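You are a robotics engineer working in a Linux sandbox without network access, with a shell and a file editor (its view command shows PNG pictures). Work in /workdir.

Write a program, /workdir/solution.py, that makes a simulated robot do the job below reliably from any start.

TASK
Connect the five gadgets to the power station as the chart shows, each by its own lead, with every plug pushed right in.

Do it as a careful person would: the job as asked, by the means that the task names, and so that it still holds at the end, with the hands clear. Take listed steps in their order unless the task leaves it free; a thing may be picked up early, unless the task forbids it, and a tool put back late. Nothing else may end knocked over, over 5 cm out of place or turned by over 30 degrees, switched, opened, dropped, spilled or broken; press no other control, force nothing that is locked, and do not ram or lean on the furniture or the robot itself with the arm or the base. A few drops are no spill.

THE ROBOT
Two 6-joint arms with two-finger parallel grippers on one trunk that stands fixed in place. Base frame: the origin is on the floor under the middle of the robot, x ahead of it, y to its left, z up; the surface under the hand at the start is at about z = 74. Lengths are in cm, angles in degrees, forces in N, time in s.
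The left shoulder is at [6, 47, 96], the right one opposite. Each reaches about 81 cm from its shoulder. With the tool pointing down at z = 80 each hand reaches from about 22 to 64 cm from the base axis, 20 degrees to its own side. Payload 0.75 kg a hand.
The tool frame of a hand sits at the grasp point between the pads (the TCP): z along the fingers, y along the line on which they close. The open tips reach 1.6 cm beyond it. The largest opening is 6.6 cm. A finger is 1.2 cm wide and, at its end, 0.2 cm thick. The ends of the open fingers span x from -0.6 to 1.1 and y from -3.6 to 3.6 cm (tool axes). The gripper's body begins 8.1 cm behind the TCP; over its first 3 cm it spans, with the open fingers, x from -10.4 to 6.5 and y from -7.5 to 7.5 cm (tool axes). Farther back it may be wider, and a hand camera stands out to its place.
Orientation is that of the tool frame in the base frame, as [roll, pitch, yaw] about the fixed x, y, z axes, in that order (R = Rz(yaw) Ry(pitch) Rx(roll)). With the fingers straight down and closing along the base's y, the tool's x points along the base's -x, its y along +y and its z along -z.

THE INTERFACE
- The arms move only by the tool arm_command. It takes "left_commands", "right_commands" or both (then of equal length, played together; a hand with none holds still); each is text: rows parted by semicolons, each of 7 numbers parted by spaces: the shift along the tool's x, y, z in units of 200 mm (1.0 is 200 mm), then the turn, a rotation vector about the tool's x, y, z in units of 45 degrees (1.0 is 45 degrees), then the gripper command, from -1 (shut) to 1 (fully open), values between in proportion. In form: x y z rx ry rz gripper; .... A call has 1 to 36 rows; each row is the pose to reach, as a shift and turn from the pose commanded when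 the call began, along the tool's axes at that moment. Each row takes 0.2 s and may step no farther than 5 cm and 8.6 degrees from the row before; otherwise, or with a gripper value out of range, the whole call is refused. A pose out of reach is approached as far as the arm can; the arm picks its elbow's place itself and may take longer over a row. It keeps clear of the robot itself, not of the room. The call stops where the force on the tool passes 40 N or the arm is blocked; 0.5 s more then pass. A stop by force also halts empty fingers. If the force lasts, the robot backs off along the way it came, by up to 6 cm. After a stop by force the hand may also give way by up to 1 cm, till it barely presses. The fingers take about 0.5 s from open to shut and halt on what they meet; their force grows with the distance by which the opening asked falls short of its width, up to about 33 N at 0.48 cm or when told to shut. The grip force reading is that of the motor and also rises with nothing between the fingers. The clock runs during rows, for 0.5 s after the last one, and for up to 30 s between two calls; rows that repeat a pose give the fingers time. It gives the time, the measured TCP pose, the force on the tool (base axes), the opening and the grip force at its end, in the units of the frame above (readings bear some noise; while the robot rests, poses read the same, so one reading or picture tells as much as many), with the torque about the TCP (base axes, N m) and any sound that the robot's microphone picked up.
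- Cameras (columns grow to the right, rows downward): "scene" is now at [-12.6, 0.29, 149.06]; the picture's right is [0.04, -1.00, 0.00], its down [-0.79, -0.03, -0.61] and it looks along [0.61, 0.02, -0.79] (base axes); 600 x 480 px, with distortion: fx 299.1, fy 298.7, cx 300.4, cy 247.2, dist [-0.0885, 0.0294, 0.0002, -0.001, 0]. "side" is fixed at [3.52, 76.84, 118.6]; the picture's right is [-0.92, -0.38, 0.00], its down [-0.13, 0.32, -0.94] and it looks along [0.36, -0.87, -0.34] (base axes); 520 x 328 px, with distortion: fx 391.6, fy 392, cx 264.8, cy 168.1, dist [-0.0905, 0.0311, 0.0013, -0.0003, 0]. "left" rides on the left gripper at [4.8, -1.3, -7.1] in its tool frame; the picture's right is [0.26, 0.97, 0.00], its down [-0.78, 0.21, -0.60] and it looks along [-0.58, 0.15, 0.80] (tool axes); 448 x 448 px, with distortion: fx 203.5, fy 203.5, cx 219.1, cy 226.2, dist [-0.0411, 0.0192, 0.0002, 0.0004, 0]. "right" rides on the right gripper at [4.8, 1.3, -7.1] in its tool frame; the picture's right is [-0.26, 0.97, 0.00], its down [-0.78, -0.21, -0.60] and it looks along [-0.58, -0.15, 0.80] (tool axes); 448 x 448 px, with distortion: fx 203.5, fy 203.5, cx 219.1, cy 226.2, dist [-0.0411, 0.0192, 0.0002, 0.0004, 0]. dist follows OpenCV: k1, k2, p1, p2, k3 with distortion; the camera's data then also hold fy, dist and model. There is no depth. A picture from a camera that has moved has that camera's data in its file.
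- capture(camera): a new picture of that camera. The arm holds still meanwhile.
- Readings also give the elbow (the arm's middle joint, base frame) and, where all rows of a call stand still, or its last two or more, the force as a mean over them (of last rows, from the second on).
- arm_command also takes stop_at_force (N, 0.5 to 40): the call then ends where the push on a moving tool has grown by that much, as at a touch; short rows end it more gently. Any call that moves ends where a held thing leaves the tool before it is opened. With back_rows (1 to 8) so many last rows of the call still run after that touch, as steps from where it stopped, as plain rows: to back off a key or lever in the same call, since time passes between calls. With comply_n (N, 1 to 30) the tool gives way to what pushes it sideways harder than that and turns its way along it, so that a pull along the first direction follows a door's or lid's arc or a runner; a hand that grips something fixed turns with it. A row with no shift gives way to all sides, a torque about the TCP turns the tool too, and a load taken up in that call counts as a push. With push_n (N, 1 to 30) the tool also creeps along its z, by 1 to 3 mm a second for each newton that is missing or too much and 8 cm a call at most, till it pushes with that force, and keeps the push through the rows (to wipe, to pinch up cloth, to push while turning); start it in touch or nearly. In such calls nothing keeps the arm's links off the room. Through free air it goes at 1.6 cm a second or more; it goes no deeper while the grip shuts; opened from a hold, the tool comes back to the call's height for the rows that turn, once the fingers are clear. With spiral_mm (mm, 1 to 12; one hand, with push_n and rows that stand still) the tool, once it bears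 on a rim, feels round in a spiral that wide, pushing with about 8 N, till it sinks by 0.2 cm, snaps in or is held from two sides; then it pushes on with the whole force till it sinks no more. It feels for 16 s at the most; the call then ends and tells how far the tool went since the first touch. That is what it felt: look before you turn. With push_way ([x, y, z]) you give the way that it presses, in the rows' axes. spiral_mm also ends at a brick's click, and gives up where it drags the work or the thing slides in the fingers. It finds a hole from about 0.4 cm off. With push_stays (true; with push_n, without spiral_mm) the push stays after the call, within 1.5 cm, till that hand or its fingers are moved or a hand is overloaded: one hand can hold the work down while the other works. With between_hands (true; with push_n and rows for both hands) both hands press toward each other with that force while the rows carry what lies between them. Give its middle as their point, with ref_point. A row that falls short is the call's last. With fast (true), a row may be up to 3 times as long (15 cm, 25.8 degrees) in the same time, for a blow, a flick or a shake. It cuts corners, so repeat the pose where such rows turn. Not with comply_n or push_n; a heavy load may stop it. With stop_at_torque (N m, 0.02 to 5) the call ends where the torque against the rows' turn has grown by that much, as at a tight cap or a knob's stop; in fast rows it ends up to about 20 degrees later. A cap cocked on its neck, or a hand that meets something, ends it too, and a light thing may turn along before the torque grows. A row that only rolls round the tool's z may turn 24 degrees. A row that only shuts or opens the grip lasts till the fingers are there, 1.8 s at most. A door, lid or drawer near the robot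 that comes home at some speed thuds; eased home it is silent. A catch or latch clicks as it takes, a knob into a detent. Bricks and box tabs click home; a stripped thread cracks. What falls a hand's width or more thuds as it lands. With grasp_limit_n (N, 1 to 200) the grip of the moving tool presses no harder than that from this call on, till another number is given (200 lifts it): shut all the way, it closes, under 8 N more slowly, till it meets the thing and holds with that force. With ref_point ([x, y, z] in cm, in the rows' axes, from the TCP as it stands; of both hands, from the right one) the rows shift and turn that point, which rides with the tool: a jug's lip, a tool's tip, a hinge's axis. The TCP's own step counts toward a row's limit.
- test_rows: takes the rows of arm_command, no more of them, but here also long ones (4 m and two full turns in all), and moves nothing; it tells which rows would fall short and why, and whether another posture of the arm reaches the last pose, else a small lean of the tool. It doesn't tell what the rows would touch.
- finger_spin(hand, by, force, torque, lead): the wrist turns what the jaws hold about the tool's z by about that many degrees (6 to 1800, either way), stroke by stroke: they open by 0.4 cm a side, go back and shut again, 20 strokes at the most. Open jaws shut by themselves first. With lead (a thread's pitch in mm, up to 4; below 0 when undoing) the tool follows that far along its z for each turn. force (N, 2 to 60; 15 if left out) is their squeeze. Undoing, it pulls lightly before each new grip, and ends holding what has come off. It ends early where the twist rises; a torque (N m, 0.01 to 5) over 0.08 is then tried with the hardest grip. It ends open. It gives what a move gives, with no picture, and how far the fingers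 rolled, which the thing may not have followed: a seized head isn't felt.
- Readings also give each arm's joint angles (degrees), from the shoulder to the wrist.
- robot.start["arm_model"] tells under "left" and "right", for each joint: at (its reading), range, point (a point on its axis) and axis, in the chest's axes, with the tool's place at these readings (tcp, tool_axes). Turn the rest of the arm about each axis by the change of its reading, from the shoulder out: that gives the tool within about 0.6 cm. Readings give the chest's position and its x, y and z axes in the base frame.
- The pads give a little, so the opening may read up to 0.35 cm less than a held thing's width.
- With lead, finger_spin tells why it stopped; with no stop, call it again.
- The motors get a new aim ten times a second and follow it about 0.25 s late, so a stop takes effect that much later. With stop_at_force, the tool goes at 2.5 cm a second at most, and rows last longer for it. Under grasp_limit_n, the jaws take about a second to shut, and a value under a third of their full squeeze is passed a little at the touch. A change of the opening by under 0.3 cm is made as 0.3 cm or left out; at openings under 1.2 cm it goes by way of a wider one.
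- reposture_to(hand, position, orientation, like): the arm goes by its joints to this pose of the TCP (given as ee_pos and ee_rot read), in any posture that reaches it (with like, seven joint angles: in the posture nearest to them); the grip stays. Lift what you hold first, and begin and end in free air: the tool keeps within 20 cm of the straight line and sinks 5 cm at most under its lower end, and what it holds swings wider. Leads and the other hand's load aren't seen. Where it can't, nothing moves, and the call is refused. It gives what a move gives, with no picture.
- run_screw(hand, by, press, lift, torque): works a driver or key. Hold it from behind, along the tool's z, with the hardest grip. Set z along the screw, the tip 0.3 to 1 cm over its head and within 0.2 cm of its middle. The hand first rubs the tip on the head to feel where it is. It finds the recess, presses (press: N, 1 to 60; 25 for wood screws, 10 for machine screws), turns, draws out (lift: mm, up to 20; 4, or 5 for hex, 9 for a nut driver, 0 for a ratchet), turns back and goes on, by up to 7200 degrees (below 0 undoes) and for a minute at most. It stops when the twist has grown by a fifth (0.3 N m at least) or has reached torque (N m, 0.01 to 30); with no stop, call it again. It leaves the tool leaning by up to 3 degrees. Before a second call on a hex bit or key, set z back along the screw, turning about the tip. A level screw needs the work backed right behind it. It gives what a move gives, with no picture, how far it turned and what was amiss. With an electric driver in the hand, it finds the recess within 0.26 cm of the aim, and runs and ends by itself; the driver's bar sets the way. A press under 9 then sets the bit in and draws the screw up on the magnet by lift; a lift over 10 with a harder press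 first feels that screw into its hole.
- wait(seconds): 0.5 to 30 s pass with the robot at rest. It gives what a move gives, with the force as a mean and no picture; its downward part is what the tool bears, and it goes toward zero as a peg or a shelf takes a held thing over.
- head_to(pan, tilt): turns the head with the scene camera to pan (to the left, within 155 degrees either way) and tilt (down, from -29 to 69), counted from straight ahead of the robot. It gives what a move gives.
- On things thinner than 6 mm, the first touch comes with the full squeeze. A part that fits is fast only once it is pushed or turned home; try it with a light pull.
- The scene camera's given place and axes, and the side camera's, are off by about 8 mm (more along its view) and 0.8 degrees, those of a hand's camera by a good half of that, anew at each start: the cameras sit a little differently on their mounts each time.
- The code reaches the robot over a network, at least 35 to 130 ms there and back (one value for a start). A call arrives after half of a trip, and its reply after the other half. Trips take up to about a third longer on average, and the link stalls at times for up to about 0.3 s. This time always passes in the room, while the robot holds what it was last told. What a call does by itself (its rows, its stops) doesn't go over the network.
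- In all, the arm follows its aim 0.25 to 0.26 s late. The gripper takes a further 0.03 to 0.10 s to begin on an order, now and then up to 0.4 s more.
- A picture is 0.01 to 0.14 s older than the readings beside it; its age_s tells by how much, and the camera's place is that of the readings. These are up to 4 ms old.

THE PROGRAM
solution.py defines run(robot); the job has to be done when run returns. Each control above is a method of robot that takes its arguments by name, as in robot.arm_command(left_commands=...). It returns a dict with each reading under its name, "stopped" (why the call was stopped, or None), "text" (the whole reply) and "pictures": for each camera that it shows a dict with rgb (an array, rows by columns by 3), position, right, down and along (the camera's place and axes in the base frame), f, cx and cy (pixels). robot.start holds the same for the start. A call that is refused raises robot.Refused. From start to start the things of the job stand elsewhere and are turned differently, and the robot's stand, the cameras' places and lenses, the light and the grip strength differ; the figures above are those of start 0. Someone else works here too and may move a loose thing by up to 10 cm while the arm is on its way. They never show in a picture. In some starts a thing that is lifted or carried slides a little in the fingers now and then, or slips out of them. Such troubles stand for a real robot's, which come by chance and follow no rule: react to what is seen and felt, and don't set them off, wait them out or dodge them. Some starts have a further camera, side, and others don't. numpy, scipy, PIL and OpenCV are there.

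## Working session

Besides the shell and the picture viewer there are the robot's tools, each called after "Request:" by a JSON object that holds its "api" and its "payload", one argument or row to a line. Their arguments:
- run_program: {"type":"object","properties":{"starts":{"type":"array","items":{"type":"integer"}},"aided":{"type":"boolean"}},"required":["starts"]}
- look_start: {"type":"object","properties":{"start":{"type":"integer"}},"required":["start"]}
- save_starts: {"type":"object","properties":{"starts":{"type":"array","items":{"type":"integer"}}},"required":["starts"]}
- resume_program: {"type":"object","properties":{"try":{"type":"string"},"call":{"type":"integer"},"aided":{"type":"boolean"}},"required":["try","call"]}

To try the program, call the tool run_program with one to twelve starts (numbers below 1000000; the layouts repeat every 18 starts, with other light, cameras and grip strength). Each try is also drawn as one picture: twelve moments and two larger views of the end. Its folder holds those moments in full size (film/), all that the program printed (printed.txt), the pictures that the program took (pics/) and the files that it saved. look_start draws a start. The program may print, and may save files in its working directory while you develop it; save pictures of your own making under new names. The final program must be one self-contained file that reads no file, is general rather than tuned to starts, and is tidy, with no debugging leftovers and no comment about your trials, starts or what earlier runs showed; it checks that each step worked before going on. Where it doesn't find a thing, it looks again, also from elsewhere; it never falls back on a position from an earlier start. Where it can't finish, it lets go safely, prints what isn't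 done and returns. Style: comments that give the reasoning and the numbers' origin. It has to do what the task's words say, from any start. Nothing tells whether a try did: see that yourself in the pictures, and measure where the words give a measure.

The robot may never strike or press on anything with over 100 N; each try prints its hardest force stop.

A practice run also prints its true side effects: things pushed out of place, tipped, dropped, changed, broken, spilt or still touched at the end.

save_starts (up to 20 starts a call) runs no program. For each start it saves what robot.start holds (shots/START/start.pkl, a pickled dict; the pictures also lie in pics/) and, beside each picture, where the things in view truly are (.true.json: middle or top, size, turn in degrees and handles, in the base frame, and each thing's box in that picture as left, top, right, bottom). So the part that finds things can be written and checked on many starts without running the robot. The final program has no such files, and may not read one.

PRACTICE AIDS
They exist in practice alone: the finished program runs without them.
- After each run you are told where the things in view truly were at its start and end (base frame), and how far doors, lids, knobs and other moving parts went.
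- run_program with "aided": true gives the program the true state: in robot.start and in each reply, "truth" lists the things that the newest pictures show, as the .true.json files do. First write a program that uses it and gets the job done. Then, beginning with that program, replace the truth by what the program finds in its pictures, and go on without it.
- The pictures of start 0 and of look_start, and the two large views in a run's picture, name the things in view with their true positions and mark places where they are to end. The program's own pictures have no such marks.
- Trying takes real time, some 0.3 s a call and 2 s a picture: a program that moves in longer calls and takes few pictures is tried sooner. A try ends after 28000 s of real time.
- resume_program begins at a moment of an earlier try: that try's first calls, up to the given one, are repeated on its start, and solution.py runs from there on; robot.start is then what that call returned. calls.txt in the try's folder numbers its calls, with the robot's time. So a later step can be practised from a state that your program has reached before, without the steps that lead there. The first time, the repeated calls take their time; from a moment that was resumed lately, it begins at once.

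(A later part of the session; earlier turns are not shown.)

```bash
cd /workdir; cat src/a_geom.py src/b_things.py src/c_view.py
```

```text
"""Connects five gadgets to the power station as the chart shows.

Lengths are in cm, forces in N and angles in degrees, except in rotation vectors.
Unless said otherwise, places are in the frame of the board that carries everything:
origin in the middle of its top, x away from the robot, y to the left, z up.
"""
import contextlib
import itertools

import cv2
import numpy as np
from scipy.optimize import least_squares, linear_sum_assignment
from scipy.spatial.transform import Rotation

X, Y, Z = AXES = np.eye(3)


class Setback(Exception):
    """A step did not work; it can be tried again after a fresh look."""


# ------------------------------------------------------------------ geometry

def unit(v):
    v = np.asarray(v, float)
    return v / np.maximum(np.linalg.norm(v, axis=-1, keepdims=True), 1e-9)


def norm(v):
    return float(np.linalg.norm(v))


def turn(vector):
    return Rotation.from_rotvec(vector).as_matrix()


def about(axis, degrees):
    return turn(axis * np.radians(degrees))


def pose(axes=AXES, place=(0, 0, 0)):
    T = np.eye(4)
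    T[:3, :3], T[:3, 3] = axes, place
    return T


def at(x, y, z):
    return pose(AXES, (x, y, z))


def inv(T):
    return pose(T[:3, :3].T, -T[:3, :3].T @ T[:3, 3])


def apply(T, points):
    return np.asarray(points, float) @ T[:3, :3].T + T[:3, 3]


def moved(T, step):
    """T shifted by step[:3] and turned about its own origin by step[3:]."""
    return pose(turn(step[3:]) @ T[:3, :3], T[:3, 3] + step[:3])


def by(x, y, z):
    """A step that only shifts."""
    return np.array([x, y, z, 0, 0, 0.0])


def step_to(A, B):
    """The step that moves pose A to pose B."""
    return np.r_[B[:3, 3] - A[:3, 3], Rotation.from_matrix(B[:3, :3] @ A[:3, :3].T).as_rotvec()]


def squared_up(axes):
    u, _, v = np.linalg.svd(np.asarray(axes, float))
    return u @ v


def heading(T):
    return float(np.degrees(np.arctan2(T[1, 0], T[0, 0])))


def hand_axes(tilt, yaw=0.0):
    """Fingers down, closing across the heading yaw, their tips tilted towards it."""
    return about(Z, yaw) @ about(Y, -tilt) @ np.diag([-1.0, 1.0, -1.0])


def spread(shift, degrees, lever=(0, 0, 0), axes=AXES):
    """Covariance of a step, from deviations along and about the given axes.

    lever leads from the point about which the thing may turn to its origin.
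    """
    sigma = np.r_[np.broadcast_to(shift, 3), np.radians(np.broadcast_to(degrees, 3))]
    A = np.eye(6)
    A[:3, 3:] = np.cross(AXES, lever).T
    A = A @ np.kron(np.eye(2), axes) * np.maximum(sigma, 1e-4)
    return A @ A.T


# ---------------------------------------------------------------- the things
# All sizes were measured on the kit, by fitting its edges in many pictures at once.

# An edge is sought as a step in a weighted sum of log R, G, B that is larger inside the
# thing than around it. Weights that sum to about zero are blind to shadows.
LIGHT = np.ones(3) / 3
CONTRAST = {
    'blue': (-.7, 0, .7), 'orange': (.9, 0, -.7), 'green': (-1, 1, 0), 'pink': (.4, -1.1, .7),
    'grey': (-.9, 0, .7), 'dark': (-.6, -.2, .2), 'wood': (1, 0, -1), 'glass': (-.6, .1, .6),
    'yellow': (.5, .5, -1), 'black': (-.9, 0, .5), 'purple': (0, -.8, .8),
    'red': (.7, -.9, 0), 'white': (-.3, 0, .9)}

BOARD_HALF = (20.0, 37.0)
BOARD_THICKNESS = 0.9
TABLE_Z = 74.0              # in the base frame, from the robot's description

# The housings stand in cradles that are open to the front: x and y of the middle of the
# front face, (depth, width, height), edge radius, colour, and the plug that they take.
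HOUSINGS = {
    'station': (7.95, 3.0, (11.0, 21.0, 8.45), 0.49, 'dark', 'wide'),
    'speaker': (13.35, 30.55, (5.5, 9.0, 7.52), 0.75, 'blue', 'flat'),
    'clock': (14.35, 20.05, (4.5, 7.78, 7.52), 0.63, 'orange', 'flat'),
    'fan': (12.85, -12.95, (6.0, 6.63, 4.58), 0.69, 'green', 'barrel'),
    'night light': (12.25, -22.45, (6.6, 6.66, 4.69), 0.61, 'pink', 'barrel'),
    'battery': (8.85, -31.95, (10.0, 6.86, 4.08), 0.72, 'grey', 'flat')}
TOPS = {'fan': 10.2, 'night light': 9.2}    # with the head and the dome on them
PORT_PITCH, PORT_Z, SOCKET_Z = 3.8, 3.2, 2.2

LEADS = ('red', 'yellow', 'black', 'white', 'purple')
CORD_LENGTH = 37.5
# A plug's frame: origin in the middle of its body, x towards its nose, y across its width.
BODY_LENGTH, SLEEVE_LENGTH, SLEEVE_RADII = 2.6, 0.9, (0.32, 0.24)
# kind: body (width, height, edge radius), nose (length, width, height, edge radius),
# and the opening that the gripper reads when it holds the body.
PLUGS = {
    'wide': ((1.7, 0.9, 0.3), (0.9, 1.2, 0.45, 0.03), 1.59),
    'flat': ((1.3, 0.8, 0.25), (0.7, 0.83, 0.26, 0.12), 1.19),
    'barrel': ((1.2, 1.2, 0.45), (1.0, 0.55, 0.55, 0.27), 1.08)}

# One finger in the tool frame, y counted outward from its pad; triangulated from the hand's
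# camera at several openings. First its outline as (from, to, inward, samples), then two
# convex hulls that cover it.
FINGER_EDGES = (((0.55, 0.22, 1.28), (1.32, 1.56, -2.2), (-1, -0.3, -0.3), 12),
                ((0.19, 0.17, 1.57), (-0.32, 0.15, 1.56), (0, 1, -1), 3),
                ((-0.66, 0.15, 1.28), (-2.41, 0.56, -4.85), (0, 1, 0), 16))
FINGER_HULLS = (
    np.array([[0.48, 0.15, 1.6], [-0.58, 0.05, 1.6], [0.48, 0, 1.6], [-2.5, 0.55, -5.2],
              [1.55, 1.9, -3.2], [1.9, 0.6, -5.2]]),
    np.array([[1.55, 1.9, -3.2], [1.7, 2.8, -3.6], [1.9, 3.4, -4.3], [2.0, 3.6, -5.2],
              [2.2, 4.6, -8.0], [1.9, 0.5, -5.2], [-2.5, 0.5, -5.2], [-2.5, 0.9, -8.1],
              [1.9, 0.8, -8.1]]))
# The face of the gripper's body that is nearest the fingers, from the robot's description.
PALM = np.array(list(itertools.product(np.linspace(-10.4, 6.5, 7), np.linspace(-7.5, 7.5, 7), [-8.1])))
FINGERTIP = np.array([0, 0, 1.6])
# The corners with which an upright and a tilted finger meet the board, found by touching it.
TOES = np.array([[0, 0, 1.6], [0.9, 0, 1.3]])
WRIST = np.array([0, 0, -20.0])
TRUNK_SHADOW = 22           # the trunk hides the table from the head up to this x in the base frame
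FULL_OPENING = 6.6


def line(a, b, inward, contrast, count):
    """Samples of an edge, one a row: point, direction, inward direction, contrast."""
    a, b = np.asarray(a, float), np.asarray(b, float)
    rest = np.r_[unit(b - a), inward, contrast]
    return np.c_[np.linspace(a, b, count), np.tile(rest, (count, 1))]


def rectangle(middle, u, v, contrast, count):
    """The edges of a flat rectangle with half sides u and v, short of its corners."""
    return np.vstack([line(middle + s * a - 0.6 * b, middle + s * a + 0.6 * b, -s * unit(a),
                           contrast, count) for a, b in ((u, v), (v, u)) for s in (1, -1)])


def outline(middle, size, radius, eye, contrast, spacing=0.45, most=7):
    """The silhouette of a box with rounded edges, as seen from eye."""
    core = np.maximum(np.asarray(size) / 2 - radius, 1e-3)
    edges = []
    for k, sa, sb in itertools.product(range(3), (1, -1), (1, -1)):
        a, b = (k + 1) % 3, (k + 2) % 3
        p = middle + sa * core[a] * AXES[a] + sb * core[b] * AXES[b]
        out = unit((p - eye)[a] * AXES[b] - (p - eye)[b] * AXES[a])
        if out[a] * sa * out[b] * sb >= 0:
            out = out * np.sign(out[a] * sa + out[b] * sb)
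            reach = 0.85 * core[k] * AXES[k]
            count = int(np.clip(2 * core[k] / spacing, 2, most))
            edges.append(line(p + radius * out - reach, p + radius * out + reach, -out,
                              contrast, count))
    return np.vstack(edges)


def corner_arcs(size, radius, eye, contrast, count=16):
    """The parts of that silhouette that run round the box's corners."""
    first = unit(np.cross(eye, X + 0.01 * Y))
    out = np.array([about(unit(eye), 360 * (k + 0.5) / count) @ first for k in range(count)])
    points = np.sign(out) * (np.asarray(size) / 2 - radius) + radius * out
    return np.c_[points, np.cross(unit(eye), out), -out, np.tile(contrast, (count, 1))]


def placed(edges, T):
    R = T[:3, :3].T
    return np.c_[apply(T, edges[:, :3]), edges[:, 3:6] @ R, edges[:, 6:9] @ R, edges[:, 9:]]


def crossings(eye, points, middle, size):
    """Whether each ray from eye through a point meets a box, and if so before the point."""
    ray = points - eye
    ray = np.where(np.abs(ray) < 1e-6, 1e-6, ray)
    a, b = (middle - size / 2 - eye) / ray, (middle + size / 2 - eye) / ray
    enter, leave = np.minimum(a, b).max(1), np.maximum(a, b).min(1)
    meets = (enter < leave) & (enter > 0)
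    return meets, meets & (enter < 0.97)


class Housing:
    """The station or a gadget. Its frame has its origin at the foot of its front face."""

    def __init__(self, name):
        x, y, size, self.radius, self.colour, self.kind = HOUSINGS[name]
        self.name, self.pose, self.size = name, at(x, y, 0), np.array(size)
        self.middle, self.top = self.size * (0.5, 0, 0.5), TOPS.get(name, size[2])

    def mouth(self, port=3):
        """A socket's place. Port 1 is the leftmost; a gadget's one socket is in the middle."""
        return np.array([0, (3 - port) * PORT_PITCH, PORT_Z if self.kind == 'wide' else SOCKET_Z])

    def edges(self, eye):
        edges = [outline(self.middle, self.size, self.radius, eye, CONTRAST[self.colour],
                         most=14 if self.kind == 'wide' else 7)]
        if self.name == 'clock':        # its display
            edges.append(rectangle(5.4 * Z, 3.156 * Y, 1.532 * Z, CONTRAST['glass'], 5))
        if norm(eye) > 50:              # from so far, a socket is no more than a pixel or two
            return np.vstack(edges)
        if self.kind == 'wide':         # each port is a dark hole in a light frame
            for port in range(1, 6):
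                edges += [rectangle(self.mouth(port), 1.305 * Y, 0.853 * Z, 0.7 * LIGHT, 4),
                          rectangle(self.mouth(port), 0.655 * Y, 0.26 * Z, -0.7 * LIGHT, 3)]
        elif self.kind == 'flat':
            edges.append(rectangle(self.mouth(), 0.433 * Y, 0.153 * Z, -0.7 * LIGHT, 3))
        else:
            rim = np.array([about(X, a) @ Y for a in range(0, 360, 30)])
            edges.append(np.c_[self.mouth() + 0.282 * rim, np.cross(rim, X), -rim,
                               np.tile(-0.7 * LIGHT, (len(rim), 1))])
        return np.vstack(edges)


class Kit:
    """The board with the housings on it."""

    def __init__(self):
        self.housings = [Housing(name) for name in HOUSINGS]
        self.station, *self.gadgets = self.housings

    def hides(self, eye, points, margin=-0.45):
        """Which points lie behind a housing, or with a margin above zero, near its outline."""
        hidden = np.zeros(len(points), bool)
        for housing in self.housings:
            local = inv(housing.pose)
            hidden |= crossings(apply(local, eye), apply(local, points), housing.middle,
                                housing.size + 2 * margin)[1 if margin < 0 else 0]
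        return hidden

    def edges(self, eye):
        (dx, dy), wood = BOARD_HALF, CONTRAST['wood']
        edges = [line((-18, s * dy, 0), (12, s * dy, 0), -s * Y, wood, 12) for s in (1, -1)]
        edges.append(line((-dx, -35, 0), (-dx, 35, 0), X, wood, 20))
        edges += [placed(h.edges(apply(inv(h.pose), eye)), h.pose) for h in self.housings]
        edges = np.vstack(edges)
        return edges[~self.hides(eye, edges[:, :3])]

    def clear_of(self, tool, opening):
        """Whether a hand keeps 0.4 cm off every housing."""
        fingers = np.vstack(FINGER_HULLS) + opening / 2 * Y
        hand = np.vstack([PALM, fingers, fingers * (1, -1, 1)])
        for housing in self.housings:
            points = apply(inv(housing.pose) @ tool, hand)
            over = np.all(np.abs(points - housing.middle)[:, :2] < housing.size[:2] / 2 + 0.4, 1)
            if np.any(points[over, 2] < housing.top + 0.4):
                return False
        return True


def finger_edges(opening):
    edges = []
    for mirror in ((1, 1, 1), (1, -1, 1)):
        for a, b, inward, count in FINGER_EDGES:
            a, b = (a + opening / 2 * Y) * mirror, (b + opening / 2 * Y) * mirror
            edges.append(line(a, b, np.multiply(inward, mirror), -LIGHT, count))
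    return np.vstack(edges)


def plug_edges(kind, colour, eye, with_nose=True):
    """A plug's silhouette: body, the cord's tapering sleeve, and the metal nose."""
    (width, height, radius), nose, _ = PLUGS[kind]
    size, contrast = np.array([BODY_LENGTH, width, height]), CONTRAST[colour]
    body = np.vstack([outline(np.zeros(3), size, radius, eye, contrast, spacing=0.2, most=9),
                      corner_arcs(size, radius, eye, contrast)])
    root, end = -BODY_LENGTH / 2 * X, -(BODY_LENGTH / 2 + SLEEVE_LENGTH) * X
    sleeve_box = (root + end) / 2, np.array([SLEEVE_LENGTH, 0.66, 0.66])
    body = body[~crossings(eye, body[:, :3], *sleeve_box)[0]]
    side = unit(np.cross(X, eye))
    rest = [line(root - 0.1 * X + s * SLEEVE_RADII[0] * side, end + s * SLEEVE_RADII[1] * side,
                 -s * side, contrast, 5) for s in (1, -1)]
    middle = (BODY_LENGTH + nose[0]) / 2 * X
    if colour == 'white':       # it makes no edge against its nose
        body = body[~crossings(eye, body[:, :3], middle, np.add(nose[:3], 0.1))[0]]
    if with_nose:
        rest.append(outline(middle, nose[:3], nose[3], eye, CONTRAST['grey'], spacing=0.2))
    rest = np.vstack(rest)
    return np.vstack([body, rest[~crossings(eye, rest[:, :3], np.zeros(3), size + 0.06)[0]]])


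def box_corners(middle, size):
    return middle + np.array(list(itertools.product((-0.5, 0.5), repeat=3))) * size


# ------------------------------------------------------------------ pictures

def sample(image, uv):
    """The image's values at any array of pixel places."""
    uv = np.asarray(uv, np.float32)
    count = uv.size // 2
    table = np.zeros((-(-count // 1024) * 1024, 2), np.float32)
    table[:count] = uv.reshape(-1, 2)
    out = cv2.remap(image, table.reshape(-1, 1024, 2), None, cv2.INTER_LINEAR,
                    borderMode=cv2.BORDER_REPLICATE)
    return out.reshape((-1,) + image.shape[2:])[:count].reshape(uv.shape[:-1] + image.shape[2:])


def camera_pose(picture):
    axes = np.array([picture['right'], picture['down'], picture['along']]).T
    return pose(squared_up(axes), picture['position'])


class Fit:
    """A pose found in a picture, its covariance, and how many edge samples agree with it."""

    def __init__(self, found, cov, agreeing, visible):
        self.pose, self.cov, self.agreeing, self.visible = found, cov, agreeing, visible
        self.share = agreeing / max(visible, 1)


class View:
    """A picture, its camera's pose, and a mask of what the hand hides in it."""

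    def __init__(self, picture):
        self.rgb = np.asarray(picture['rgb'])[:, :, :3]
        self.focal = np.array([picture['f'], picture.get('fy', picture['f'])])
        self.centre = np.array([picture['cx'], picture['cy']])
        self.distortion = np.array(picture.get('dist', np.zeros(5)), float)
        self.given = self.camera = camera_pose(picture)
        # The offset of 20 grey levels keeps the grain of dark parts from making edges.
        self.log = np.log(cv2.GaussianBlur(self.rgb.astype(np.float32), (0, 0), 0.7) + 20)
        self.hidden = np.zeros(self.rgb.shape[:2], np.uint8)

    def project(self, points, limit=9.0):
        """Pixel places of points in the camera's frame."""
        xy = np.clip(points[..., :2] / np.maximum(points[..., 2:], 0.5), -30, 30)
        x, y = xy[..., 0], xy[..., 1]
        k1, k2, p1, p2, k3 = self.distortion
        r2 = np.minimum(x * x + y * y, limit)
        scale = 1 + r2 * (k1 + r2 * (k2 + r2 * k3))
        return np.stack([x * scale + 2 * p1 * x * y + p2 * (r2 + 2 * x * x),
                         y * scale + p1 * (r2 + 2 * y * y) + 2 * p2 * x * y],
                        -1) * self.focal + self.centre

    def pixels(self, points):
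        return self.project(apply(inv(self.camera), points))

    def shows(self, uv):
        inside = np.all((uv > 3) & (uv < np.array(self.hidden.shape[::-1]) - 4), -1)
        return inside & (sample(self.hidden, uv) == 0)

    def hide(self, hull, margin, hidden=1):
        """Masks or unmasks a convex thing, given by its corners in the camera's frame."""
        share = np.linspace(0, 1, 4)[:, None, None, None]
        points = (hull[:, None] + (hull[None] - hull[:, None]) * share).reshape(-1, 3)
        corners = cv2.convexHull(np.round(self.project(points, 1.2)).astype(np.int32))
        cv2.fillConvexPoly(self.hidden, corners, hidden)
        cv2.polylines(self.hidden, [corners], True, hidden, 2 * margin + 1)

    def lay_out(self, model, T):
        """The model's edges at pose T, with their pixel places and inward normals."""
        relative = inv(self.camera) @ T
        edges = model(inv(relative)[:3, 3])
        seen = placed(edges, relative)
        uv = self.project(seen[:, :3])
        along = unit(self.project(seen[:, :3] + 0.02 * seen[:, 3:6]) - uv)
        normal = np.c_[-along[:, 1], along[:, 0]]
        inward = self.project(seen[:, :3] + 0.02 * seen[:, 6:9]) - uv
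        normal *= np.sign(np.sum(normal * inward, 1))[:, None]
        ahead = seen[:, 2] > 2
        return edges[ahead], uv[ahead], normal[ahead]

    def nearest_steps(self, uv, normal, contrast, reach):
        """Offset and height of the best step within reach pixels along each normal."""
        offset = np.arange(-reach - 1.5, reach + 1.6, 0.5)
        strip = sample(self.log, uv[:, None] + offset[None, :, None] * normal[:, None])
        profile = np.einsum('nkc,nc->nk', strip, contrast)
        rise, offset = profile[:, 4:] - profile[:, :-4], offset[2:-2]
        k = 1 + np.argmax((rise * (1 - 0.4 * (offset / reach) ** 2))[:, 1:-1], 1)
        i = np.arange(len(k))
        k = (k + (rise[i, k + 1] > rise[i, k]) * (k < len(offset) - 2)
             - (rise[i, k - 1] > rise[i, k]) * (k > 1))
        a, b, c = rise[i, k - 1], rise[i, k], rise[i, k + 1]
        peak = (b >= a) & (b >= c)
        return offset[k] + 0.25 * (a - c) / np.minimum(a - 2 * b + c, -1e-6) * peak, b * peak

    def fit(self, model, guess, cov, reaches=(4, 3, 2), start=None):
        """Moves a model from its guessed pose onto the picture's edges (a Kalman update).

        Edges are good to about 0.3 pixels, but neighbours err alike, so each counts as 0.7.
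        """
        prior = information = np.linalg.inv(cov)
        step = np.zeros(6) if start is None else step_to(guess, start)
        for reach in reaches:
            edges, uv, normal = self.lay_out(model, moved(guess, step))
            visible = self.shows(uv) if len(uv) else np.zeros(0, bool)
            if visible.sum() < 4:
                return Fit(guess, cov, 0, 0)
            offset, height = self.nearest_steps(uv, normal, edges[:, 9:], reach)
            use = visible & (height > 0.06)
            points, normal = edges[use, :3], normal[use]
            found = uv[use] + offset[use, None] * normal

            def misses(s):
                return np.sum((self.pixels(apply(moved(guess, s), points)) - found) * normal, 1)

            for _ in range(3):
                miss = misses(step)
                J = np.array([(misses(step + 1e-4 * d) - miss) / 1e-4 for d in np.eye(6)]).T
                weight = (np.minimum(height[use] / 0.2, 1) / 0.7) ** 2 / (1 + (4 * miss / reach) ** 2)
                information = prior + J.T @ (J * weight[:, None])
                step = step - np.linalg.solve(information, J.T @ (weight * miss) + prior @ step)
        agreeing = int(np.sum(np.abs(misses(step)) < 0.8))
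        return Fit(moved(guess, step), np.linalg.inv(information), agreeing, int(visible.sum()))

    def search(self, model, guess, cov, tries=4000, keep=4, reaches=(8, 6, 4, 3, 2)):
        """Like fit, for a guess that may be far off: it starts from the best of many poses."""
        edges, uv, normal = self.lay_out(model, guess)
        if len(edges) < 4:
            return Fit(guess, cov, 0, 0)
        steps = np.random.default_rng(0).multivariate_normal(np.zeros(6), cov, tries)
        smooth, scores = cv2.GaussianBlur(self.log, (0, 0), 1.5), []
        arms = edges[:, :3] @ guess[:3, :3].T
        for part in np.array_split(steps, max(tries // 500, 1)):
            points = arms @ turn(part[:, 3:]).transpose(0, 2, 1) + part[:, None, :3]
            uv = self.pixels(points + guess[:3, 3])
            rise = np.sum((sample(smooth, uv + 3 * normal) - sample(smooth, uv - 3 * normal))
                          * edges[:, 9:], -1)
            scores.append(np.sum(np.clip(rise, -0.1, 0.3) * self.shows(uv), 1))
        best = steps[np.argsort(-np.concatenate(scores))[:keep]]
        fits = [self.fit(model, guess, cov, reaches, moved(guess, s)) for s in best]
        return max(fits, key=lambda f: f.agreeing)
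```

```bash
cd /workdir; cat src/d_arm.py
```

```text
# ------------------------------------------------------------------ the arms

JOINTS = [0, 1, 3, 4, 5, 6]     # the third reading is no joint
# Joint stiffness in N m per radian, from how far the tool trails its command under load.
STIFFNESS = np.array([170, 220, 260, 100, 155, 40.0])
# Friction lets a joint rest so many degrees to either side of its aim, with the wrist 44 cm
# out from the shoulder; measured by stepping to and fro. That makes over 2 cm at the tool.
FRICTION = np.array([0.22, 1.15, 0.65, 0.19, 0.35, 0.28])
# What is fitted for an arm, with its likely size: six joint zero errors (degrees), a shift
# of the shoulder, and a shift of the finger model on the wrist.
ERROR_MEAN = np.r_[np.zeros(9), 0.14, 0, 0.2]
ERROR_SIGMA = np.r_[np.full(6, 3.0), 1.5, 1.5, 1.0, 0.08, 0.08, 0.08]
# Upper arm and forearm add up to 60.6 cm; a nearly straight arm steers poorly.
LONGEST_REACH = 58.5
CARRY_HEIGHT = 7.5              # of the TCP: the fingertips then pass over plugs that are in
TILTS = np.arange(0, 38)        # beyond these, the hand's camera would come near the board


class Arm:
    """One arm, with the calibration that turns its readings into true poses."""

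    def __init__(self, job, side):
        start = job.robot.start
        self.job, self.side, self.sign = job, side, 1 if side == 'left' else -1
        self.model = start['arm_model'][side]
        self.chest = pose(squared_up(np.array(start['chest axes']).T), start['chest position'])
        self.shoulder = apply(self.chest, self.model['point'][1])
        self.errors = ERROR_MEAN.copy()
        self.take_readings(start)
        self.command, self.opening = self.reading, FULL_OPENING
        self.sag = np.zeros(6)          # by how much each joint would trail its aim without friction
        self.given_mount = self.mount = inv(self.reading) @ camera_pose(start['pictures'][side])
        self.parked = False
        self.plug = self.held = None    # what it holds, and that plug's pose in the tool's frame

    def take_readings(self, reply):
        def read(name):
            return np.array(reply[f'{self.side}_{name}'], float)

        axes = Rotation.from_euler('xyz', read('ee_rot'), degrees=True).as_matrix()
        self.reading = pose(axes, read('ee_pos'))
        self.angles = read('joint angles')[JOINTS]
        self.force = read('wrist_force')
        self.gap = float(read('finger_gap'))

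    # -- kinematics, in the base frame

    def chain(self, angles):
        """The tool's pose, and each joint's axis and a point on it."""
        T, axes, points = self.chest, [], []
        for k, angle in zip(JOINTS, angles):
            axis, point = unit(self.model['axis'][k]), np.array(self.model['point'][k])
            axes.append(T[:3, :3] @ axis)
            points.append(apply(T, point))
            R = about(axis, angle - self.model['at'][k])
            T = T @ pose(R, point - R @ point)
        tool = pose(squared_up(np.array(self.model['tool_axes']).T), self.model['tcp'])
        return T @ tool, np.array(axes), np.array(points)

    def jacobian(self, angles):
        """The tool's step for one degree of each joint."""
        T, axes, points = self.chain(angles)
        return np.radians(np.c_[np.cross(axes, T[:3, 3] - points), axes].T)

    def turns(self, A, B, angles=None):
        """The joints' turns that take the tool from pose A to a pose B near it."""
        scale = np.array([1, 1, 1, 20, 20, 20])
        J = self.jacobian(self.angles if angles is None else angles) * scale[:, None]
        return np.linalg.solve(J.T @ J + 1e-4 * np.eye(6), J.T @ (step_to(A, B) * scale))

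    def angles_for(self, target):
        angles = self.angles.copy()
        for _ in range(25):
            change = self.turns(self.chain(angles)[0], target, angles)
            angles += change / max(1, norm(change) / 20)
            if norm(change) < 0.05:
                break
        return angles

    def correction(self, angles, errors):
        return at(*errors[6:9]) @ self.chain(angles + errors[:6])[0] @ inv(self.chain(angles)[0])

    def truly(self, reading, angles, errors=None):
        errors = self.errors if errors is None else errors
        return self.correction(angles, errors) @ reading @ at(*errors[9:])

    def give(self, point, force):
        """The step by which a command has to lead for the arm to press so at a tool point."""
        T, axes, points = self.chain(self.angles)
        levers = np.cross(axes, apply(T, point) - points) / 100
        R = self.job.board[:3, :3]
        bend = levers @ (R @ force) / STIFFNESS
        return np.r_[bend @ np.cross(axes, T[:3, 3] - points) @ R, bend @ axes @ R]

    def friction(self):
        """Shoulder and elbow rub the harder, the farther out the wrist hangs."""
        load = norm((apply(self.reading, WRIST) - self.shoulder)[:2]) / 44
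        return FRICTION * (1, load, load, 1, 1, 1)

    def update_sag(self, before=None):
        """In free air each joint is within its friction of its aim, and at the very limit if
        it has just crept on from the reading before."""
        lag, friction = self.turns(self.reading, self.command), self.friction()
        self.sag = np.clip(self.sag, lag - friction, lag + friction)
        if before is not None:
            turned = self.turns(before, self.reading)
            self.sag = np.where(np.abs(turned) > 0.2, lag - np.sign(turned) * friction, self.sag)

    def command_for(self, step):
        """The command that moves the tool by a step, with the slack taken up in joints that
        have to turn back. A little of it is left, lest they overshoot."""
        wanted, friction = self.turns(self.reading, self.stepped(self.reading, step)), self.friction()
        way = np.sign(wanted) * (np.abs(wanted) > 0.06)
        taken = way * (self.turns(self.reading, self.command) - self.sag) / friction
        slack = way * (0.85 - taken) * friction * (taken < 0.5)
        return moved(self.stepped(self.command, step), self.jacobian(self.angles) @ slack)

    # -- poses in the board's frame

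    def tool(self):
        return inv(self.job.board) @ self.truly(self.reading, self.angles)

    def reading_for(self, target):
        wanted = reading = self.job.board @ target @ at(*-self.errors[9:])
        for _ in range(2):
            reading = inv(self.correction(self.angles_for(reading), self.errors)) @ wanted
        return reading

    def to_shoulder(self, wrists):
        return apply(inv(self.job.board), self.shoulder + self.errors[6:9]) - wrists

    def within_reach(self, target, reach=LONGEST_REACH - 2):
        """The target, drawn level towards the shoulder as far as it has to be."""
        way = self.to_shoulder(apply(target, WRIST))
        return at(*max(norm(way) - reach, 0) * unit(way * (1, 1, 0))) @ target

    def strain(self, places, margin=0.0):
        """The cost of having the fingertips at each place (x, y, z, yaw) with each of TILTS.

        Tilting draws the wrist back and so adds reach, but the pads then cover less of a plug.
        """
        x, y, z, yaw = np.moveaxis(np.asarray(places, float)[..., None], -2, 0)
        length, yaw, tilt = norm(FINGERTIP - WRIST), np.radians(yaw), np.radians(TILTS)
        back = length * np.sin(tilt)
        wrists = np.stack([x - back * np.cos(yaw), y - back * np.sin(yaw),
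                           z + length * np.cos(tilt)], -1)
        out = -self.to_shoulder(wrists)
        spare = LONGEST_REACH - margin - np.linalg.norm(out, axis=-1)
        # The last joint ends at 175 degrees; tilting adds up to 25 to this estimate of it.
        twist = np.degrees(np.abs(yaw - np.arctan2(out[..., 1], out[..., 0])))
        cost = np.abs(TILTS - 15) / 15 + np.maximum(3 - spare, 0) ** 2 / 4
        return np.where((spare < 0) | (twist > 150), np.inf, cost)

    # -- moving

    def send(self, commands, opening=None, pace=3.0, rest=1, **options):
        """Plays a path of commanded poses. Tells whether it ran to its end."""
        self.opening = self.opening if opening is None else opening
        grip = np.clip(2 * self.opening / FULL_OPENING - 1, -1, 1)
        path, last = [], self.command
        for command in commands:
            step = step_to(last, command)
            count = int(max(norm(step[:3]) / pace, np.degrees(norm(step[3:])) / 7)) + 1
            path += [moved(last, step * (k + 1) / count) for k in range(count)]
            last = command
        path += [last] * rest
        self.parked = False
        for first in range(0, len(path), 36):
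            part = path[first:first + 36]
            rows = [step_to(np.eye(4), inv(self.command) @ T) for T in part]
            text = ';'.join(' '.join(f'{v:.5f}' for v in (*r[:3] / 20, *r[3:] * 4 / np.pi, grip))
                            for r in rows)
            reply = self.job.call('arm_command', **{f'{self.side}_commands': text}, **options)
            self.take_readings(reply)
            self.command = part[-1]
            if reply['stopped'] or 'out of reach' in reply['text']:
                short = step_to(self.reading, self.command)
                self.command = self.reading     # the robot goes on from where the tool got to
                if reply['stopped'] or norm(short[:3]) > 3 or norm(short[3:]) > 0.1:
                    return False
        return True

    def move(self, *targets, **how):
        """Goes through true poses in free air; the tool may come to rest 1 cm off."""
        if not self.send([self.reading_for(T) for T in targets], **how):
            raise Setback(f'the {self.side} arm was stopped on its way')
        self.update_sag()

    def stepped(self, command, step):
        """A command with a step added that is given in the board's axes."""
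        R = self.job.board[:3, :3]
        return moved(command, np.r_[R @ step[:3], R @ step[3:]])

    def shift(self, step, **how):
        return self.send([self.command_for(step)], **how)

    def nudge(self, target, gain=1.0, **how):
        """Moves on by what is still missing, which takes out sag and friction."""
        before = self.reading
        if not self.shift(step_to(self.tool(), target) * gain, **how):
            raise Setback(f'the {self.side} arm met something')
        self.update_sag(before)
        self.job.note('nudge', step_to(self.tool(), target) * (1, 1, 1, 57, 57, 57), self.sag)

    def reach(self, target, within=0.15):
        for _ in range(4):
            self.nudge(target)
            if norm(step_to(self.tool(), target)[:3]) < within:
                break

    def toe_height(self):
        return apply(self.tool(), TOES)[:, 2].min()

    def set_opening(self, opening, **options):
        self.send([], opening, rest=3, **options)

    def touch_down(self):
        """Presses the fingertips on the board with 9 N. Returns the height that this reads as."""
        down = self.command_for(by(0, 0, -max(self.toe_height(), 0.3)))
        if not self.send([self.stepped(down, self.give(FINGERTIP, -9 * Z))], pace=0.4, rest=3):
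            raise Setback(f'the {self.side} hand met something on the board')
        return self.toe_height()

    def raised(self, tool):
        return self.within_reach(at(0, 0, max(CARRY_HEIGHT - tool[2, 3], 0)) @ tool, LONGEST_REACH)

    def park(self):
        """Out to its own side, clear of the other arm and of the head's view."""
        if not self.parked:
            if self.job.board is not None and self.tool()[2, 3] < CARRY_HEIGHT - 1:
                self.send([self.reading_for(self.raised(self.tool()))])
            self.parked = self.send([pose(hand_axes(0), (28, 40 * self.sign, 98))], FULL_OPENING, pace=4)

    # -- seeing

    def look(self):
        view = self.job.picture(self.side)
        view.reading, view.angles, view.gap = view.given @ inv(self.given_mount), self.angles, self.gap
        self.place_view(view)
        return view

    def place_view(self, view):
        view.tool = inv(self.job.board) @ self.truly(view.reading, view.angles)
        view.camera = view.tool @ self.mount
        self.hide_fingers(view, (1, -1))

    def hide_fingers(self, view, sides):
        view.hidden[:] = 0
        for hull, side in itertools.product(FINGER_HULLS, sides):
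            view.hide(apply(inv(self.mount), (hull + view.gap / 2 * Y) * (1, side, 1)), 2)

    def fit_mount(self, views):
        """Finds the camera's true place on the hand from the outline of the fingers."""
        fingers, cov = np.eye(4), spread(0.55, 0.35, lever=-self.given_mount[:3, 3])
        for k, view in enumerate(views):
            view.camera = self.given_mount
            view.hidden[:] = 0
            model = lambda eye, gap=view.gap: finger_edges(gap)
            found = view.fit(model, fingers, cov) if k else view.search(model, fingers, cov, 12000)
            if found.share < 0.6:
                return False
            fingers, cov = found.pose, found.cov
        self.mount = inv(fingers) @ self.given_mount
        return True

    def fit_errors(self, views):
        """Fits the errors to the cameras' poses that the board's edges gave.

        Returns each view's misfit in units of what the model leaves, 0.08 cm and 0.3 degrees.
        """
        scale = np.r_[np.full(3, 1 / 0.08), np.full(3, 1 / np.radians(0.3))]

        def misfits(errors):
            return np.array([step_to(self.truly(v.reading, v.angles, errors) @ self.mount,
                                     self.job.board @ v.measured) * scale for v in views])

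        def residuals(errors):
            miss = misfits(errors)
            size = np.linalg.norm(miss, axis=1, keepdims=True)
            soft = miss / (1 + (size / 3) ** 2) ** 0.3      # one wrong view must not rule
            return np.r_[soft.ravel(), (errors - ERROR_MEAN) / ERROR_SIGMA]

        self.errors = least_squares(residuals, self.errors, x_scale=ERROR_SIGMA, max_nfev=20).x
        return np.linalg.norm(misfits(self.errors), axis=1)
```

```bash
cd /workdir; cat src/e_plugs.py src/f_plug.py src/f2_chart.py
```

```text
# ------------------------------------------------------------- finding plugs

# (log R/G, log B/G) of each lead less that of the board's wood. Taken against the wood,
# these hardly change with the light or a camera's colour cast.
HUES = {'red': (0.87, 0.27), 'yellow': (-0.01, -0.9), 'purple': (0.16, 1.08),
        'black': (-0.2, 0.39), 'white': (-0.2, 0.39)}


def ramp(value, zero, one):
    return np.clip((value - zero) / (one - zero), 0, 1)


def on_board(points, margin=0.0):
    return np.all(np.abs(points[..., :2]) < np.array(BOARD_HALF) - margin, -1)


class Colours:
    """How much each pixel of a view looks like each lead, from 0 to 1."""

    def __init__(self, view, kit):
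        self.view = view
        height, width = view.hidden.shape
        uv = np.stack(np.meshgrid(np.arange(width), np.arange(height)), -1).astype(np.float32)
        lens = np.array([[view.focal[0], 0, view.centre[0]], [0, view.focal[1], view.centre[1]],
                         [0, 0, 1]])
        xy = cv2.undistortPoints(uv.reshape(-1, 1, 2), lens, view.distortion).reshape(-1, 2)
        rays, eye = np.c_[xy, np.ones(len(xy))] @ view.camera[:3, :3].T, view.camera[:3, 3]
        ground = eye + rays * (eye[2] / np.maximum(-rays[:, 2:], 1e-3))
        free = (on_board(ground, -14) & (ground[:, 0] < 13) & ~kit.hides(eye, ground, 0.4)
                & (view.hidden.ravel() == 0))
        self.ground, self.free = ground.reshape(height, width, 3), free.reshape(height, width)
        wood = self.free & on_board(self.ground, 0.3)
        log = np.log(cv2.GaussianBlur(view.rgb.astype(np.float32), (0, 0), 0.7) + 6)
        hue = log[..., ::2] - log[..., 1:2]
        self.hue = hue - (np.median(hue[wood], 0) if wood.sum() > 500 else (0.22, -0.4))
        # Black and white differ in brightness alone: against their surroundings, black is
        # about 1.1 darker in log G and white 0.35 brighter. The grey table has their hue.
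        grey = np.clip(40 * log[..., 1], 0, 255).astype(np.uint8)
        window = 2 * int(np.clip(2.5 * view.focal[0] / eye[2], 8, 50)) + 1
        grey[~self.free] = np.median(grey[self.free]) if self.free.any() else 0
        self.lighter = log[..., 1] - cv2.medianBlur(grey, window) / 40
        self.wood, self.maps = wood, {}

    def of(self, colour):
        if colour not in self.maps:
            hue = np.array(HUES[colour], np.float32)
            share = self.hue @ hue / (hue @ hue)
            aside = np.linalg.norm(self.hue - np.clip(share, -0.5, 2)[..., None] * hue, axis=-1)
            likeness = ramp(share, 0.2, 0.75)
            if colour == 'black':       # its sides mirror the wood, but are darker than shadows
                likeness = ramp(np.minimum(share, 1) - 0.8 * self.lighter, 0.6, 1.1)
                likeness *= ramp(self.lighter + 0.2 * ~self.wood, -0.2, -0.45)
            elif colour == 'white':
                likeness *= ramp(self.lighter - 0.45 * ~self.wood, -0.4, -0.2)
                # Where purple blurs into wood, the mixture is grey too.
                likeness *= ramp(cv2.dilate(self.hue[..., 1], np.ones((5, 5))), 0.7, 0.55)
            likeness *= ramp(aside / np.maximum(share, 1), 0.32, 0.16)
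            self.maps[colour] = (likeness * self.free).astype(np.float32)
        return self.maps[colour]

    def from_above(self, image, middle, half, per_cm, height=0.5):
        """The image laid onto a level plane, and the place of each of its cells."""
        steps = np.arange(-half, half + 1e-6, 1 / per_cm)
        cells = np.stack(np.meshgrid(middle[0] + steps, middle[1] + steps, [height],
                                     indexing='ij'), -1)[:, :, 0]
        ahead = apply(inv(self.view.camera), cells)[..., 2] > 2
        uv = self.view.pixels(cells)
        return sample(image, uv) * (ahead & self.view.shows(uv)), cells

    def all_but(self, colour):
        return np.max([self.of(other) for other in LEADS if other != colour], 0)


def lying(kind, x, y, yaw, on_edge=False):
    width, height, _ = PLUGS[kind][0]
    return pose(about(Z, yaw) @ about(X, 90 * on_edge), (x, y, (width if on_edge else height) / 2))


def likeness(colours, colour, kind, T, shifts=np.zeros((1, 3))):
    """How well a plug at T, shifted by each of shifts, matches: colour inside, none outside."""
    view, image = colours.view, colours.of(colour)
    eye = apply(inv(T), view.camera[:3, 3])
    edges = placed(plug_edges(kind, colour, eye, False), T)
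    gap = max(0.13, 1.1 * norm(eye) / view.focal[0])        # just over a pixel
    cord = apply(T, np.outer([-1.6, -2.0, -2.4, -2.8], X))
    core = apply(T, np.outer([-0.8, -0.3, 0.3, 0.8], X))

    def mean(points):
        return sample(image, view.pixels(points + shifts[:, None])).mean(1)

    border = mean(edges[:, :3] + gap * edges[:, 6:9]) - mean(edges[:, :3] - gap * edges[:, 6:9])
    return 0.7 * border + 0.15 * mean(cord) + 0.15 * mean(core)


class Sighting:
    def __init__(self, kind, found, score):
        self.kind, self.pose, self.score = kind, found, score


def lying_spread(T, shift, yaw):
    """A plug lies flat, give or take a cord under it."""
    return spread((shift, shift, 0.06), (4, 2, yaw), axes=about(Z, heading(T)))


def sight(colours, colour, kind, on_edge, T):
    """Fits a plug that lies about at T, and scores it from 0 to 1."""
    view = colours.view
    reach = max(0.25 * view.focal[0] / norm((T - view.camera)[:3, 3]), 2)
    found = view.fit(lambda eye: plug_edges(kind, colour, eye), T, lying_spread(T, 0.3, 10), (reach, 2, 2))
    score = 0.7 * likeness(colours, colour, kind, found.pose)[0] + 0.3 * found.share
    # Plugs are rarely on edge; shadows on the grey table can pass for black or white.
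    score -= 0.05 * on_edge + 0.2 * (colour in ('black', 'white') and not on_board(T[:3, 3]))
    return Sighting(kind, found.pose, score)


def spot_plugs(colours, colour, kinds, middle, half):
    """For each thick patch of the colour within half of middle, what it may be, best first."""
    view, per_cm = colours.view, 10
    above, cells = colours.from_above(colours.of(colour), middle, half, per_cm)
    patch = (cv2.GaussianBlur(above, (0, 0), 1) > 0.45).astype(np.uint8)
    thickness = cv2.GaussianBlur(cv2.distanceTransform(patch, cv2.DIST_L2, 5), (0, 0), 2) / per_cm
    # What is much thicker than a plug is the table, the floor or the robot's trunk.
    thickness *= cv2.distanceTransform((thickness < 1.3).astype(np.uint8), cv2.DIST_L2, 5) > 3 * per_cm
    thickness *= thickness > 0.28       # a cord is 0.175 to either side, a plug at least 0.4
    thickness += (thickness > 0) & on_board(cells)      # these are tried first
    patches = []
    for _ in range(6):
        k = np.unravel_index(np.argmax(thickness), thickness.shape)
        if not thickness[k]:
            break
        place = cells[k]
        thickness[np.linalg.norm(cells - place, axis=-1) < 1.4] = 0
        grid = np.arange(-1, 1.01, 0.167)
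        shifts = np.array(list(itertools.product(grid, grid, [0])))
        turned = [(likeness(colours, colour, kinds[0], lying(kinds[0], *place[:2], yaw), shifts)
                   .max(), yaw) for yaw in range(-180, 180, 15)]
        sightings = []
        for kind, on_edge in itertools.product(kinds, (False, True)):
            if on_edge and kind == 'barrel':
                continue
            tried = []
            for _, yaw in sorted(turned, reverse=True)[:4]:
                T = lying(kind, *place[:2], yaw, on_edge)
                scores = likeness(colours, colour, kind, T, shifts)
                tried.append((scores.max(), at(*shifts[np.argmax(scores)]) @ T))
            T = max(tried, key=lambda t: t[0])[1]
            ways = [sight(colours, colour, kind, on_edge, pose(about(Z, back) @ T[:3, :3], T[:3, 3]))
                    for back in (0, 180)]
            sightings.append(max(ways, key=lambda s: s.score))
        patches.append(sorted(sightings, key=lambda s: -s.score))
    patches.sort(key=lambda p: -p[0].score)
    return [p for k, p in enumerate(patches)
            if all(norm(p[0].pose[:3, 3] - q[0].pose[:3, 3]) > 1 for q in patches[:k])]




def match(plugs, patches, least, slack):
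    """Pairs a lead's plugs with patches: each plug with its sighting, if it has one.

    A sighting may score a little under its patch's best, as the kinds look much alike;
    being near the plug's last place counts too.
    """
    best = [[next(s for s in patch if s.kind == plug.kind) for patch in patches] for plug in plugs]
    gain = np.zeros((len(plugs), len(patches)))
    for i, k in np.ndindex(*gain.shape):
        seen, last = best[i][k], plugs[i].pose
        if seen.score > max(least, patches[k][0].score - slack):
            gain[i, k] = seen.score - (0.05 if last is None else
                                       0.01 * min(norm((seen.pose - last)[:2, 3]), 10))
    return [(plugs[i], best[i][k]) for i, k in zip(*linear_sum_assignment(-gain)) if gain[i, k]]



def room_map(view, kit, per_cm=4):
    """A function that tells how far places on the board are from cords, plugs and edges.

    From the head a cord is one pixel wide and too pale for its hue to tell, so anything counts
    that stands out from its surroundings by more than the wood's grain does.
    """
    around = np.log(cv2.medianBlur(np.ascontiguousarray(view.rgb), 7).astype(np.float32) + 20)
    change = view.log - cv2.GaussianBlur(around, (0, 0), 0.7)
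    marks = np.linalg.norm(change - 0.82 * change.mean(2, keepdims=True), axis=2)
    xs, ys = (np.arange(-half, half, 1 / per_cm) for half in BOARD_HALF)
    cells = np.stack(np.meshgrid(xs, ys, [0.3], indexing='ij'), -1)[:, :, 0]
    uv = view.pixels(cells)
    busy = ((sample(marks, uv) > 0.045) & on_board(cells, 2)) | ~view.shows(uv)
    busy |= kit.hides(view.camera[:3, 3], cells.reshape(-1, 3), 0).reshape(busy.shape)
    room = cv2.distanceTransform((~busy).astype(np.uint8), cv2.DIST_L2, 5) / per_cm
    return lambda points: sample(room, (points[..., ::-1] + BOARD_HALF[::-1]) * per_cm)

# Points along a plug and the first of its cord, which other cords have to keep off.
SPINE = np.array([-2.4, -1.2, 0, 1.2, 2.2])


class Plug:
    def __init__(self, colour, housing, port=3):
        self.colour, self.kind, self.housing, self.port = colour, housing.kind, housing, port
        self.name = f'{colour} {"wide" if self.kind == "wide" else "small"} plug'
        (self.width, self.height, _), self.nose, self.held_gap = PLUGS[self.kind]
        self.tip = (BODY_LENGTH / 2 + self.nose[0]) * X
        self.pose = None        # where it was last seen
        self.state = 'loose'    # or 'home'
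        self.checked = False    # seen to be home since the last plug was moved
        self.mate = None        # the lead's other end
        self.setbacks = self.carried = self.tipped = 0

    @property
    def socket(self):
        return self.housing.pose @ at(*self.housing.mouth(self.port))

    @property
    def home(self):
        return self.socket @ at(-BODY_LENGTH / 2, 0, 0)

    @property
    def place(self):
        """Its pose for planning, whether or not it has been found."""
        return self.home if self.pose is None else self.pose

    def edges(self, with_nose=True):
        return lambda eye: plug_edges(self.kind, self.colour, eye, with_nose)

    def socket_edges(self, eye):
        """Its housing's edges in its socket's frame."""
        mouth = self.housing.mouth(self.port)
        return placed(self.housing.edges(eye + mouth), at(*-mouth))

    def hide_in(self, view, place, margin=2):
        """Masks the plug at that place, with the first of its cord."""
        relative = inv(view.camera) @ place
        for middle, size in ((0 * X, (BODY_LENGTH, self.width, self.height)),
                             (self.tip - self.nose[0] / 2 * X, self.nose[:3]),
                             (-2 * X, (1.6, 0.6, 0.6))):
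            corners = apply(relative, box_corners(middle, size))
            if corners[:, 2].min() > 1:
                view.hide(corners, margin)


def tail(place):
    return apply(place, -(BODY_LENGTH / 2 + SLEEVE_LENGTH) * X)[:2]


def cord_course(a, b):
    """Roughly where a cord comes to lie between plugs at poses a and b.

    It is stiff enough to spread into a parabola that bulges towards the robot.
    """
    a, b = tail(a), tail(b)
    t = np.linspace(0, 1, 60)[:, None]
    for depth in np.arange(20, 0, -0.5):
        course = a + (b - a) * t - 4 * depth * t * (1 - t) * (1, 0)
        if np.linalg.norm(np.diff(course, axis=0), axis=1).sum() < CORD_LENGTH:
            break
    return course


def outside(course, points):
    """How far points lie outside the loop that a cord forms with the housings; inside is < 0."""
    loop = np.vstack([(20, course[0, 1]), course, (20, course[-1, 1])]).astype(np.float32)
    return -np.array([cv2.pointPolygonTest(loop, tuple(map(float, p[:2])), True) for p in points])


def distance(points, others):
    if not len(others):
        return np.inf
    return np.linalg.norm(points[:, None] - others[None], axis=-1).min()


def cords_near(colours, plug):
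    """Points at which cords show within 6 cm of a lying plug, in that plug's frame."""
    view = colours.view
    hidden = view.hidden.copy()
    plug.hide_in(view, plug.pose, 4)
    others, cells = colours.from_above(colours.all_but(plug.colour), plug.pose[:2, 3], 6, 5)
    own, _ = colours.from_above(colours.of(plug.colour), plug.pose[:2, 3], 6, 5)
    view.hidden = hidden
    local = apply(inv(level(plug.pose)), cells)[..., :2]
    own *= np.abs(local[..., 1]) > -0.6 - 0.6 * local[..., 0]    # not the cord that leaves it
    return local[np.maximum(others, own) > 0.5]


def level(place, height=0.0):
    return pose(about(Z, heading(place)), (*place[:2, 3], height))


# ----------------------------------------------------------------- the chart

# The card leans back by 30 degrees behind the board. In its frame x points into it, y left
# and z up along it from its foot. Each row, from port 1 down, holds a dark box with the
# port's number, a bar in the lead's colour and a box in the gadget's colour.
CARD_SIZE = (41.4, 31.2)
ROWS = 26.2 - 3.3 * np.arange(5)
PORT_BOX, BAR, GADGET_BOX = (19.6, 12.5), (11.0, -0.8), (-2.2, -19.3)       # from y, to y
BAR_BELOW = 0.75
# Log R, G, B of the inks less those of the paper, as the head's camera sees them.
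LEAD_INKS = {'red': (-.33, -.75, -.75), 'yellow': (-.1, -.2, -.58), 'black': (-.9, -.9, -.9),
             'white': (0, 0, 0), 'purple': (-.48, -.6, -.32)}
GADGET_INKS = {'fan': (-.5, -.22, -.36), 'speaker': (-.86, -.56, -.21), 'battery': (-.48, -.45, -.39),
               'night light': (-.07, -.3, -.2), 'clock': (-.06, -.37, -.78)}


def chart_edges(eye):
    width, height = CARD_SIZE
    edges = [line((0, s * width / 2, 12), (0, s * width / 2, height - 1), -s * Y, LIGHT, 10)
             for s in (1, -1)]
    edges.append(line((0, 1 - width / 2, height), (0, width / 2 - 1, height), -Z, LIGHT, 20))
    for z, (left, right) in itertools.product(ROWS, (PORT_BOX, GADGET_BOX)):
        edges.append(rectangle(np.array([0, (left + right) / 2, z]), (left - right) / 2 * Y,
                               1.3 * Z, -LIGHT, 3))
    return np.vstack(edges)


def read_chart(view):
    """The lead and the gadget of ports 1 to 5, or None if the picture leaves any doubt."""
    card = view.search(chart_edges, pose(about(Y, 30), (24, 0, -BOARD_THICKNESS)),
                       spread((3, 7, 0.3), (0.3, 1, 6)), 40000, 12, (4, 3, 2, 2))
    if card.share < 0.5:
        return None

    def colour(span, z):
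        points = np.linspace((0, span[0], z), (0, span[1], z), 40)
        return np.median(sample(view.log, view.pixels(apply(card.pose, points))), 0)

    def names(inks, span, offsets):
        paper = colour(span, ROWS[-1] - 6)
        seen = [np.mean([colour(span, z + dz) for dz in offsets], 0) - paper for z in ROWS]
        ranked = []
        for order in itertools.permutations(inks):
            miss = np.array([inks[name] for name in order]) - seen
            # Blur and shadows change the brightness far more than the hue.
            ranked.append((norm(miss - 0.7 * miss.mean(1, keepdims=True)), order))
        (best, order), (second, _) = sorted(ranked)[:2]
        return order if best < 0.8 * second else None

    leads, gadgets = names(LEAD_INKS, BAR, [-BAR_BELOW]), names(GADGET_INKS, GADGET_BOX, (0.8, -0.8))
    return list(zip(leads, gadgets)) if leads and gadgets else None
```

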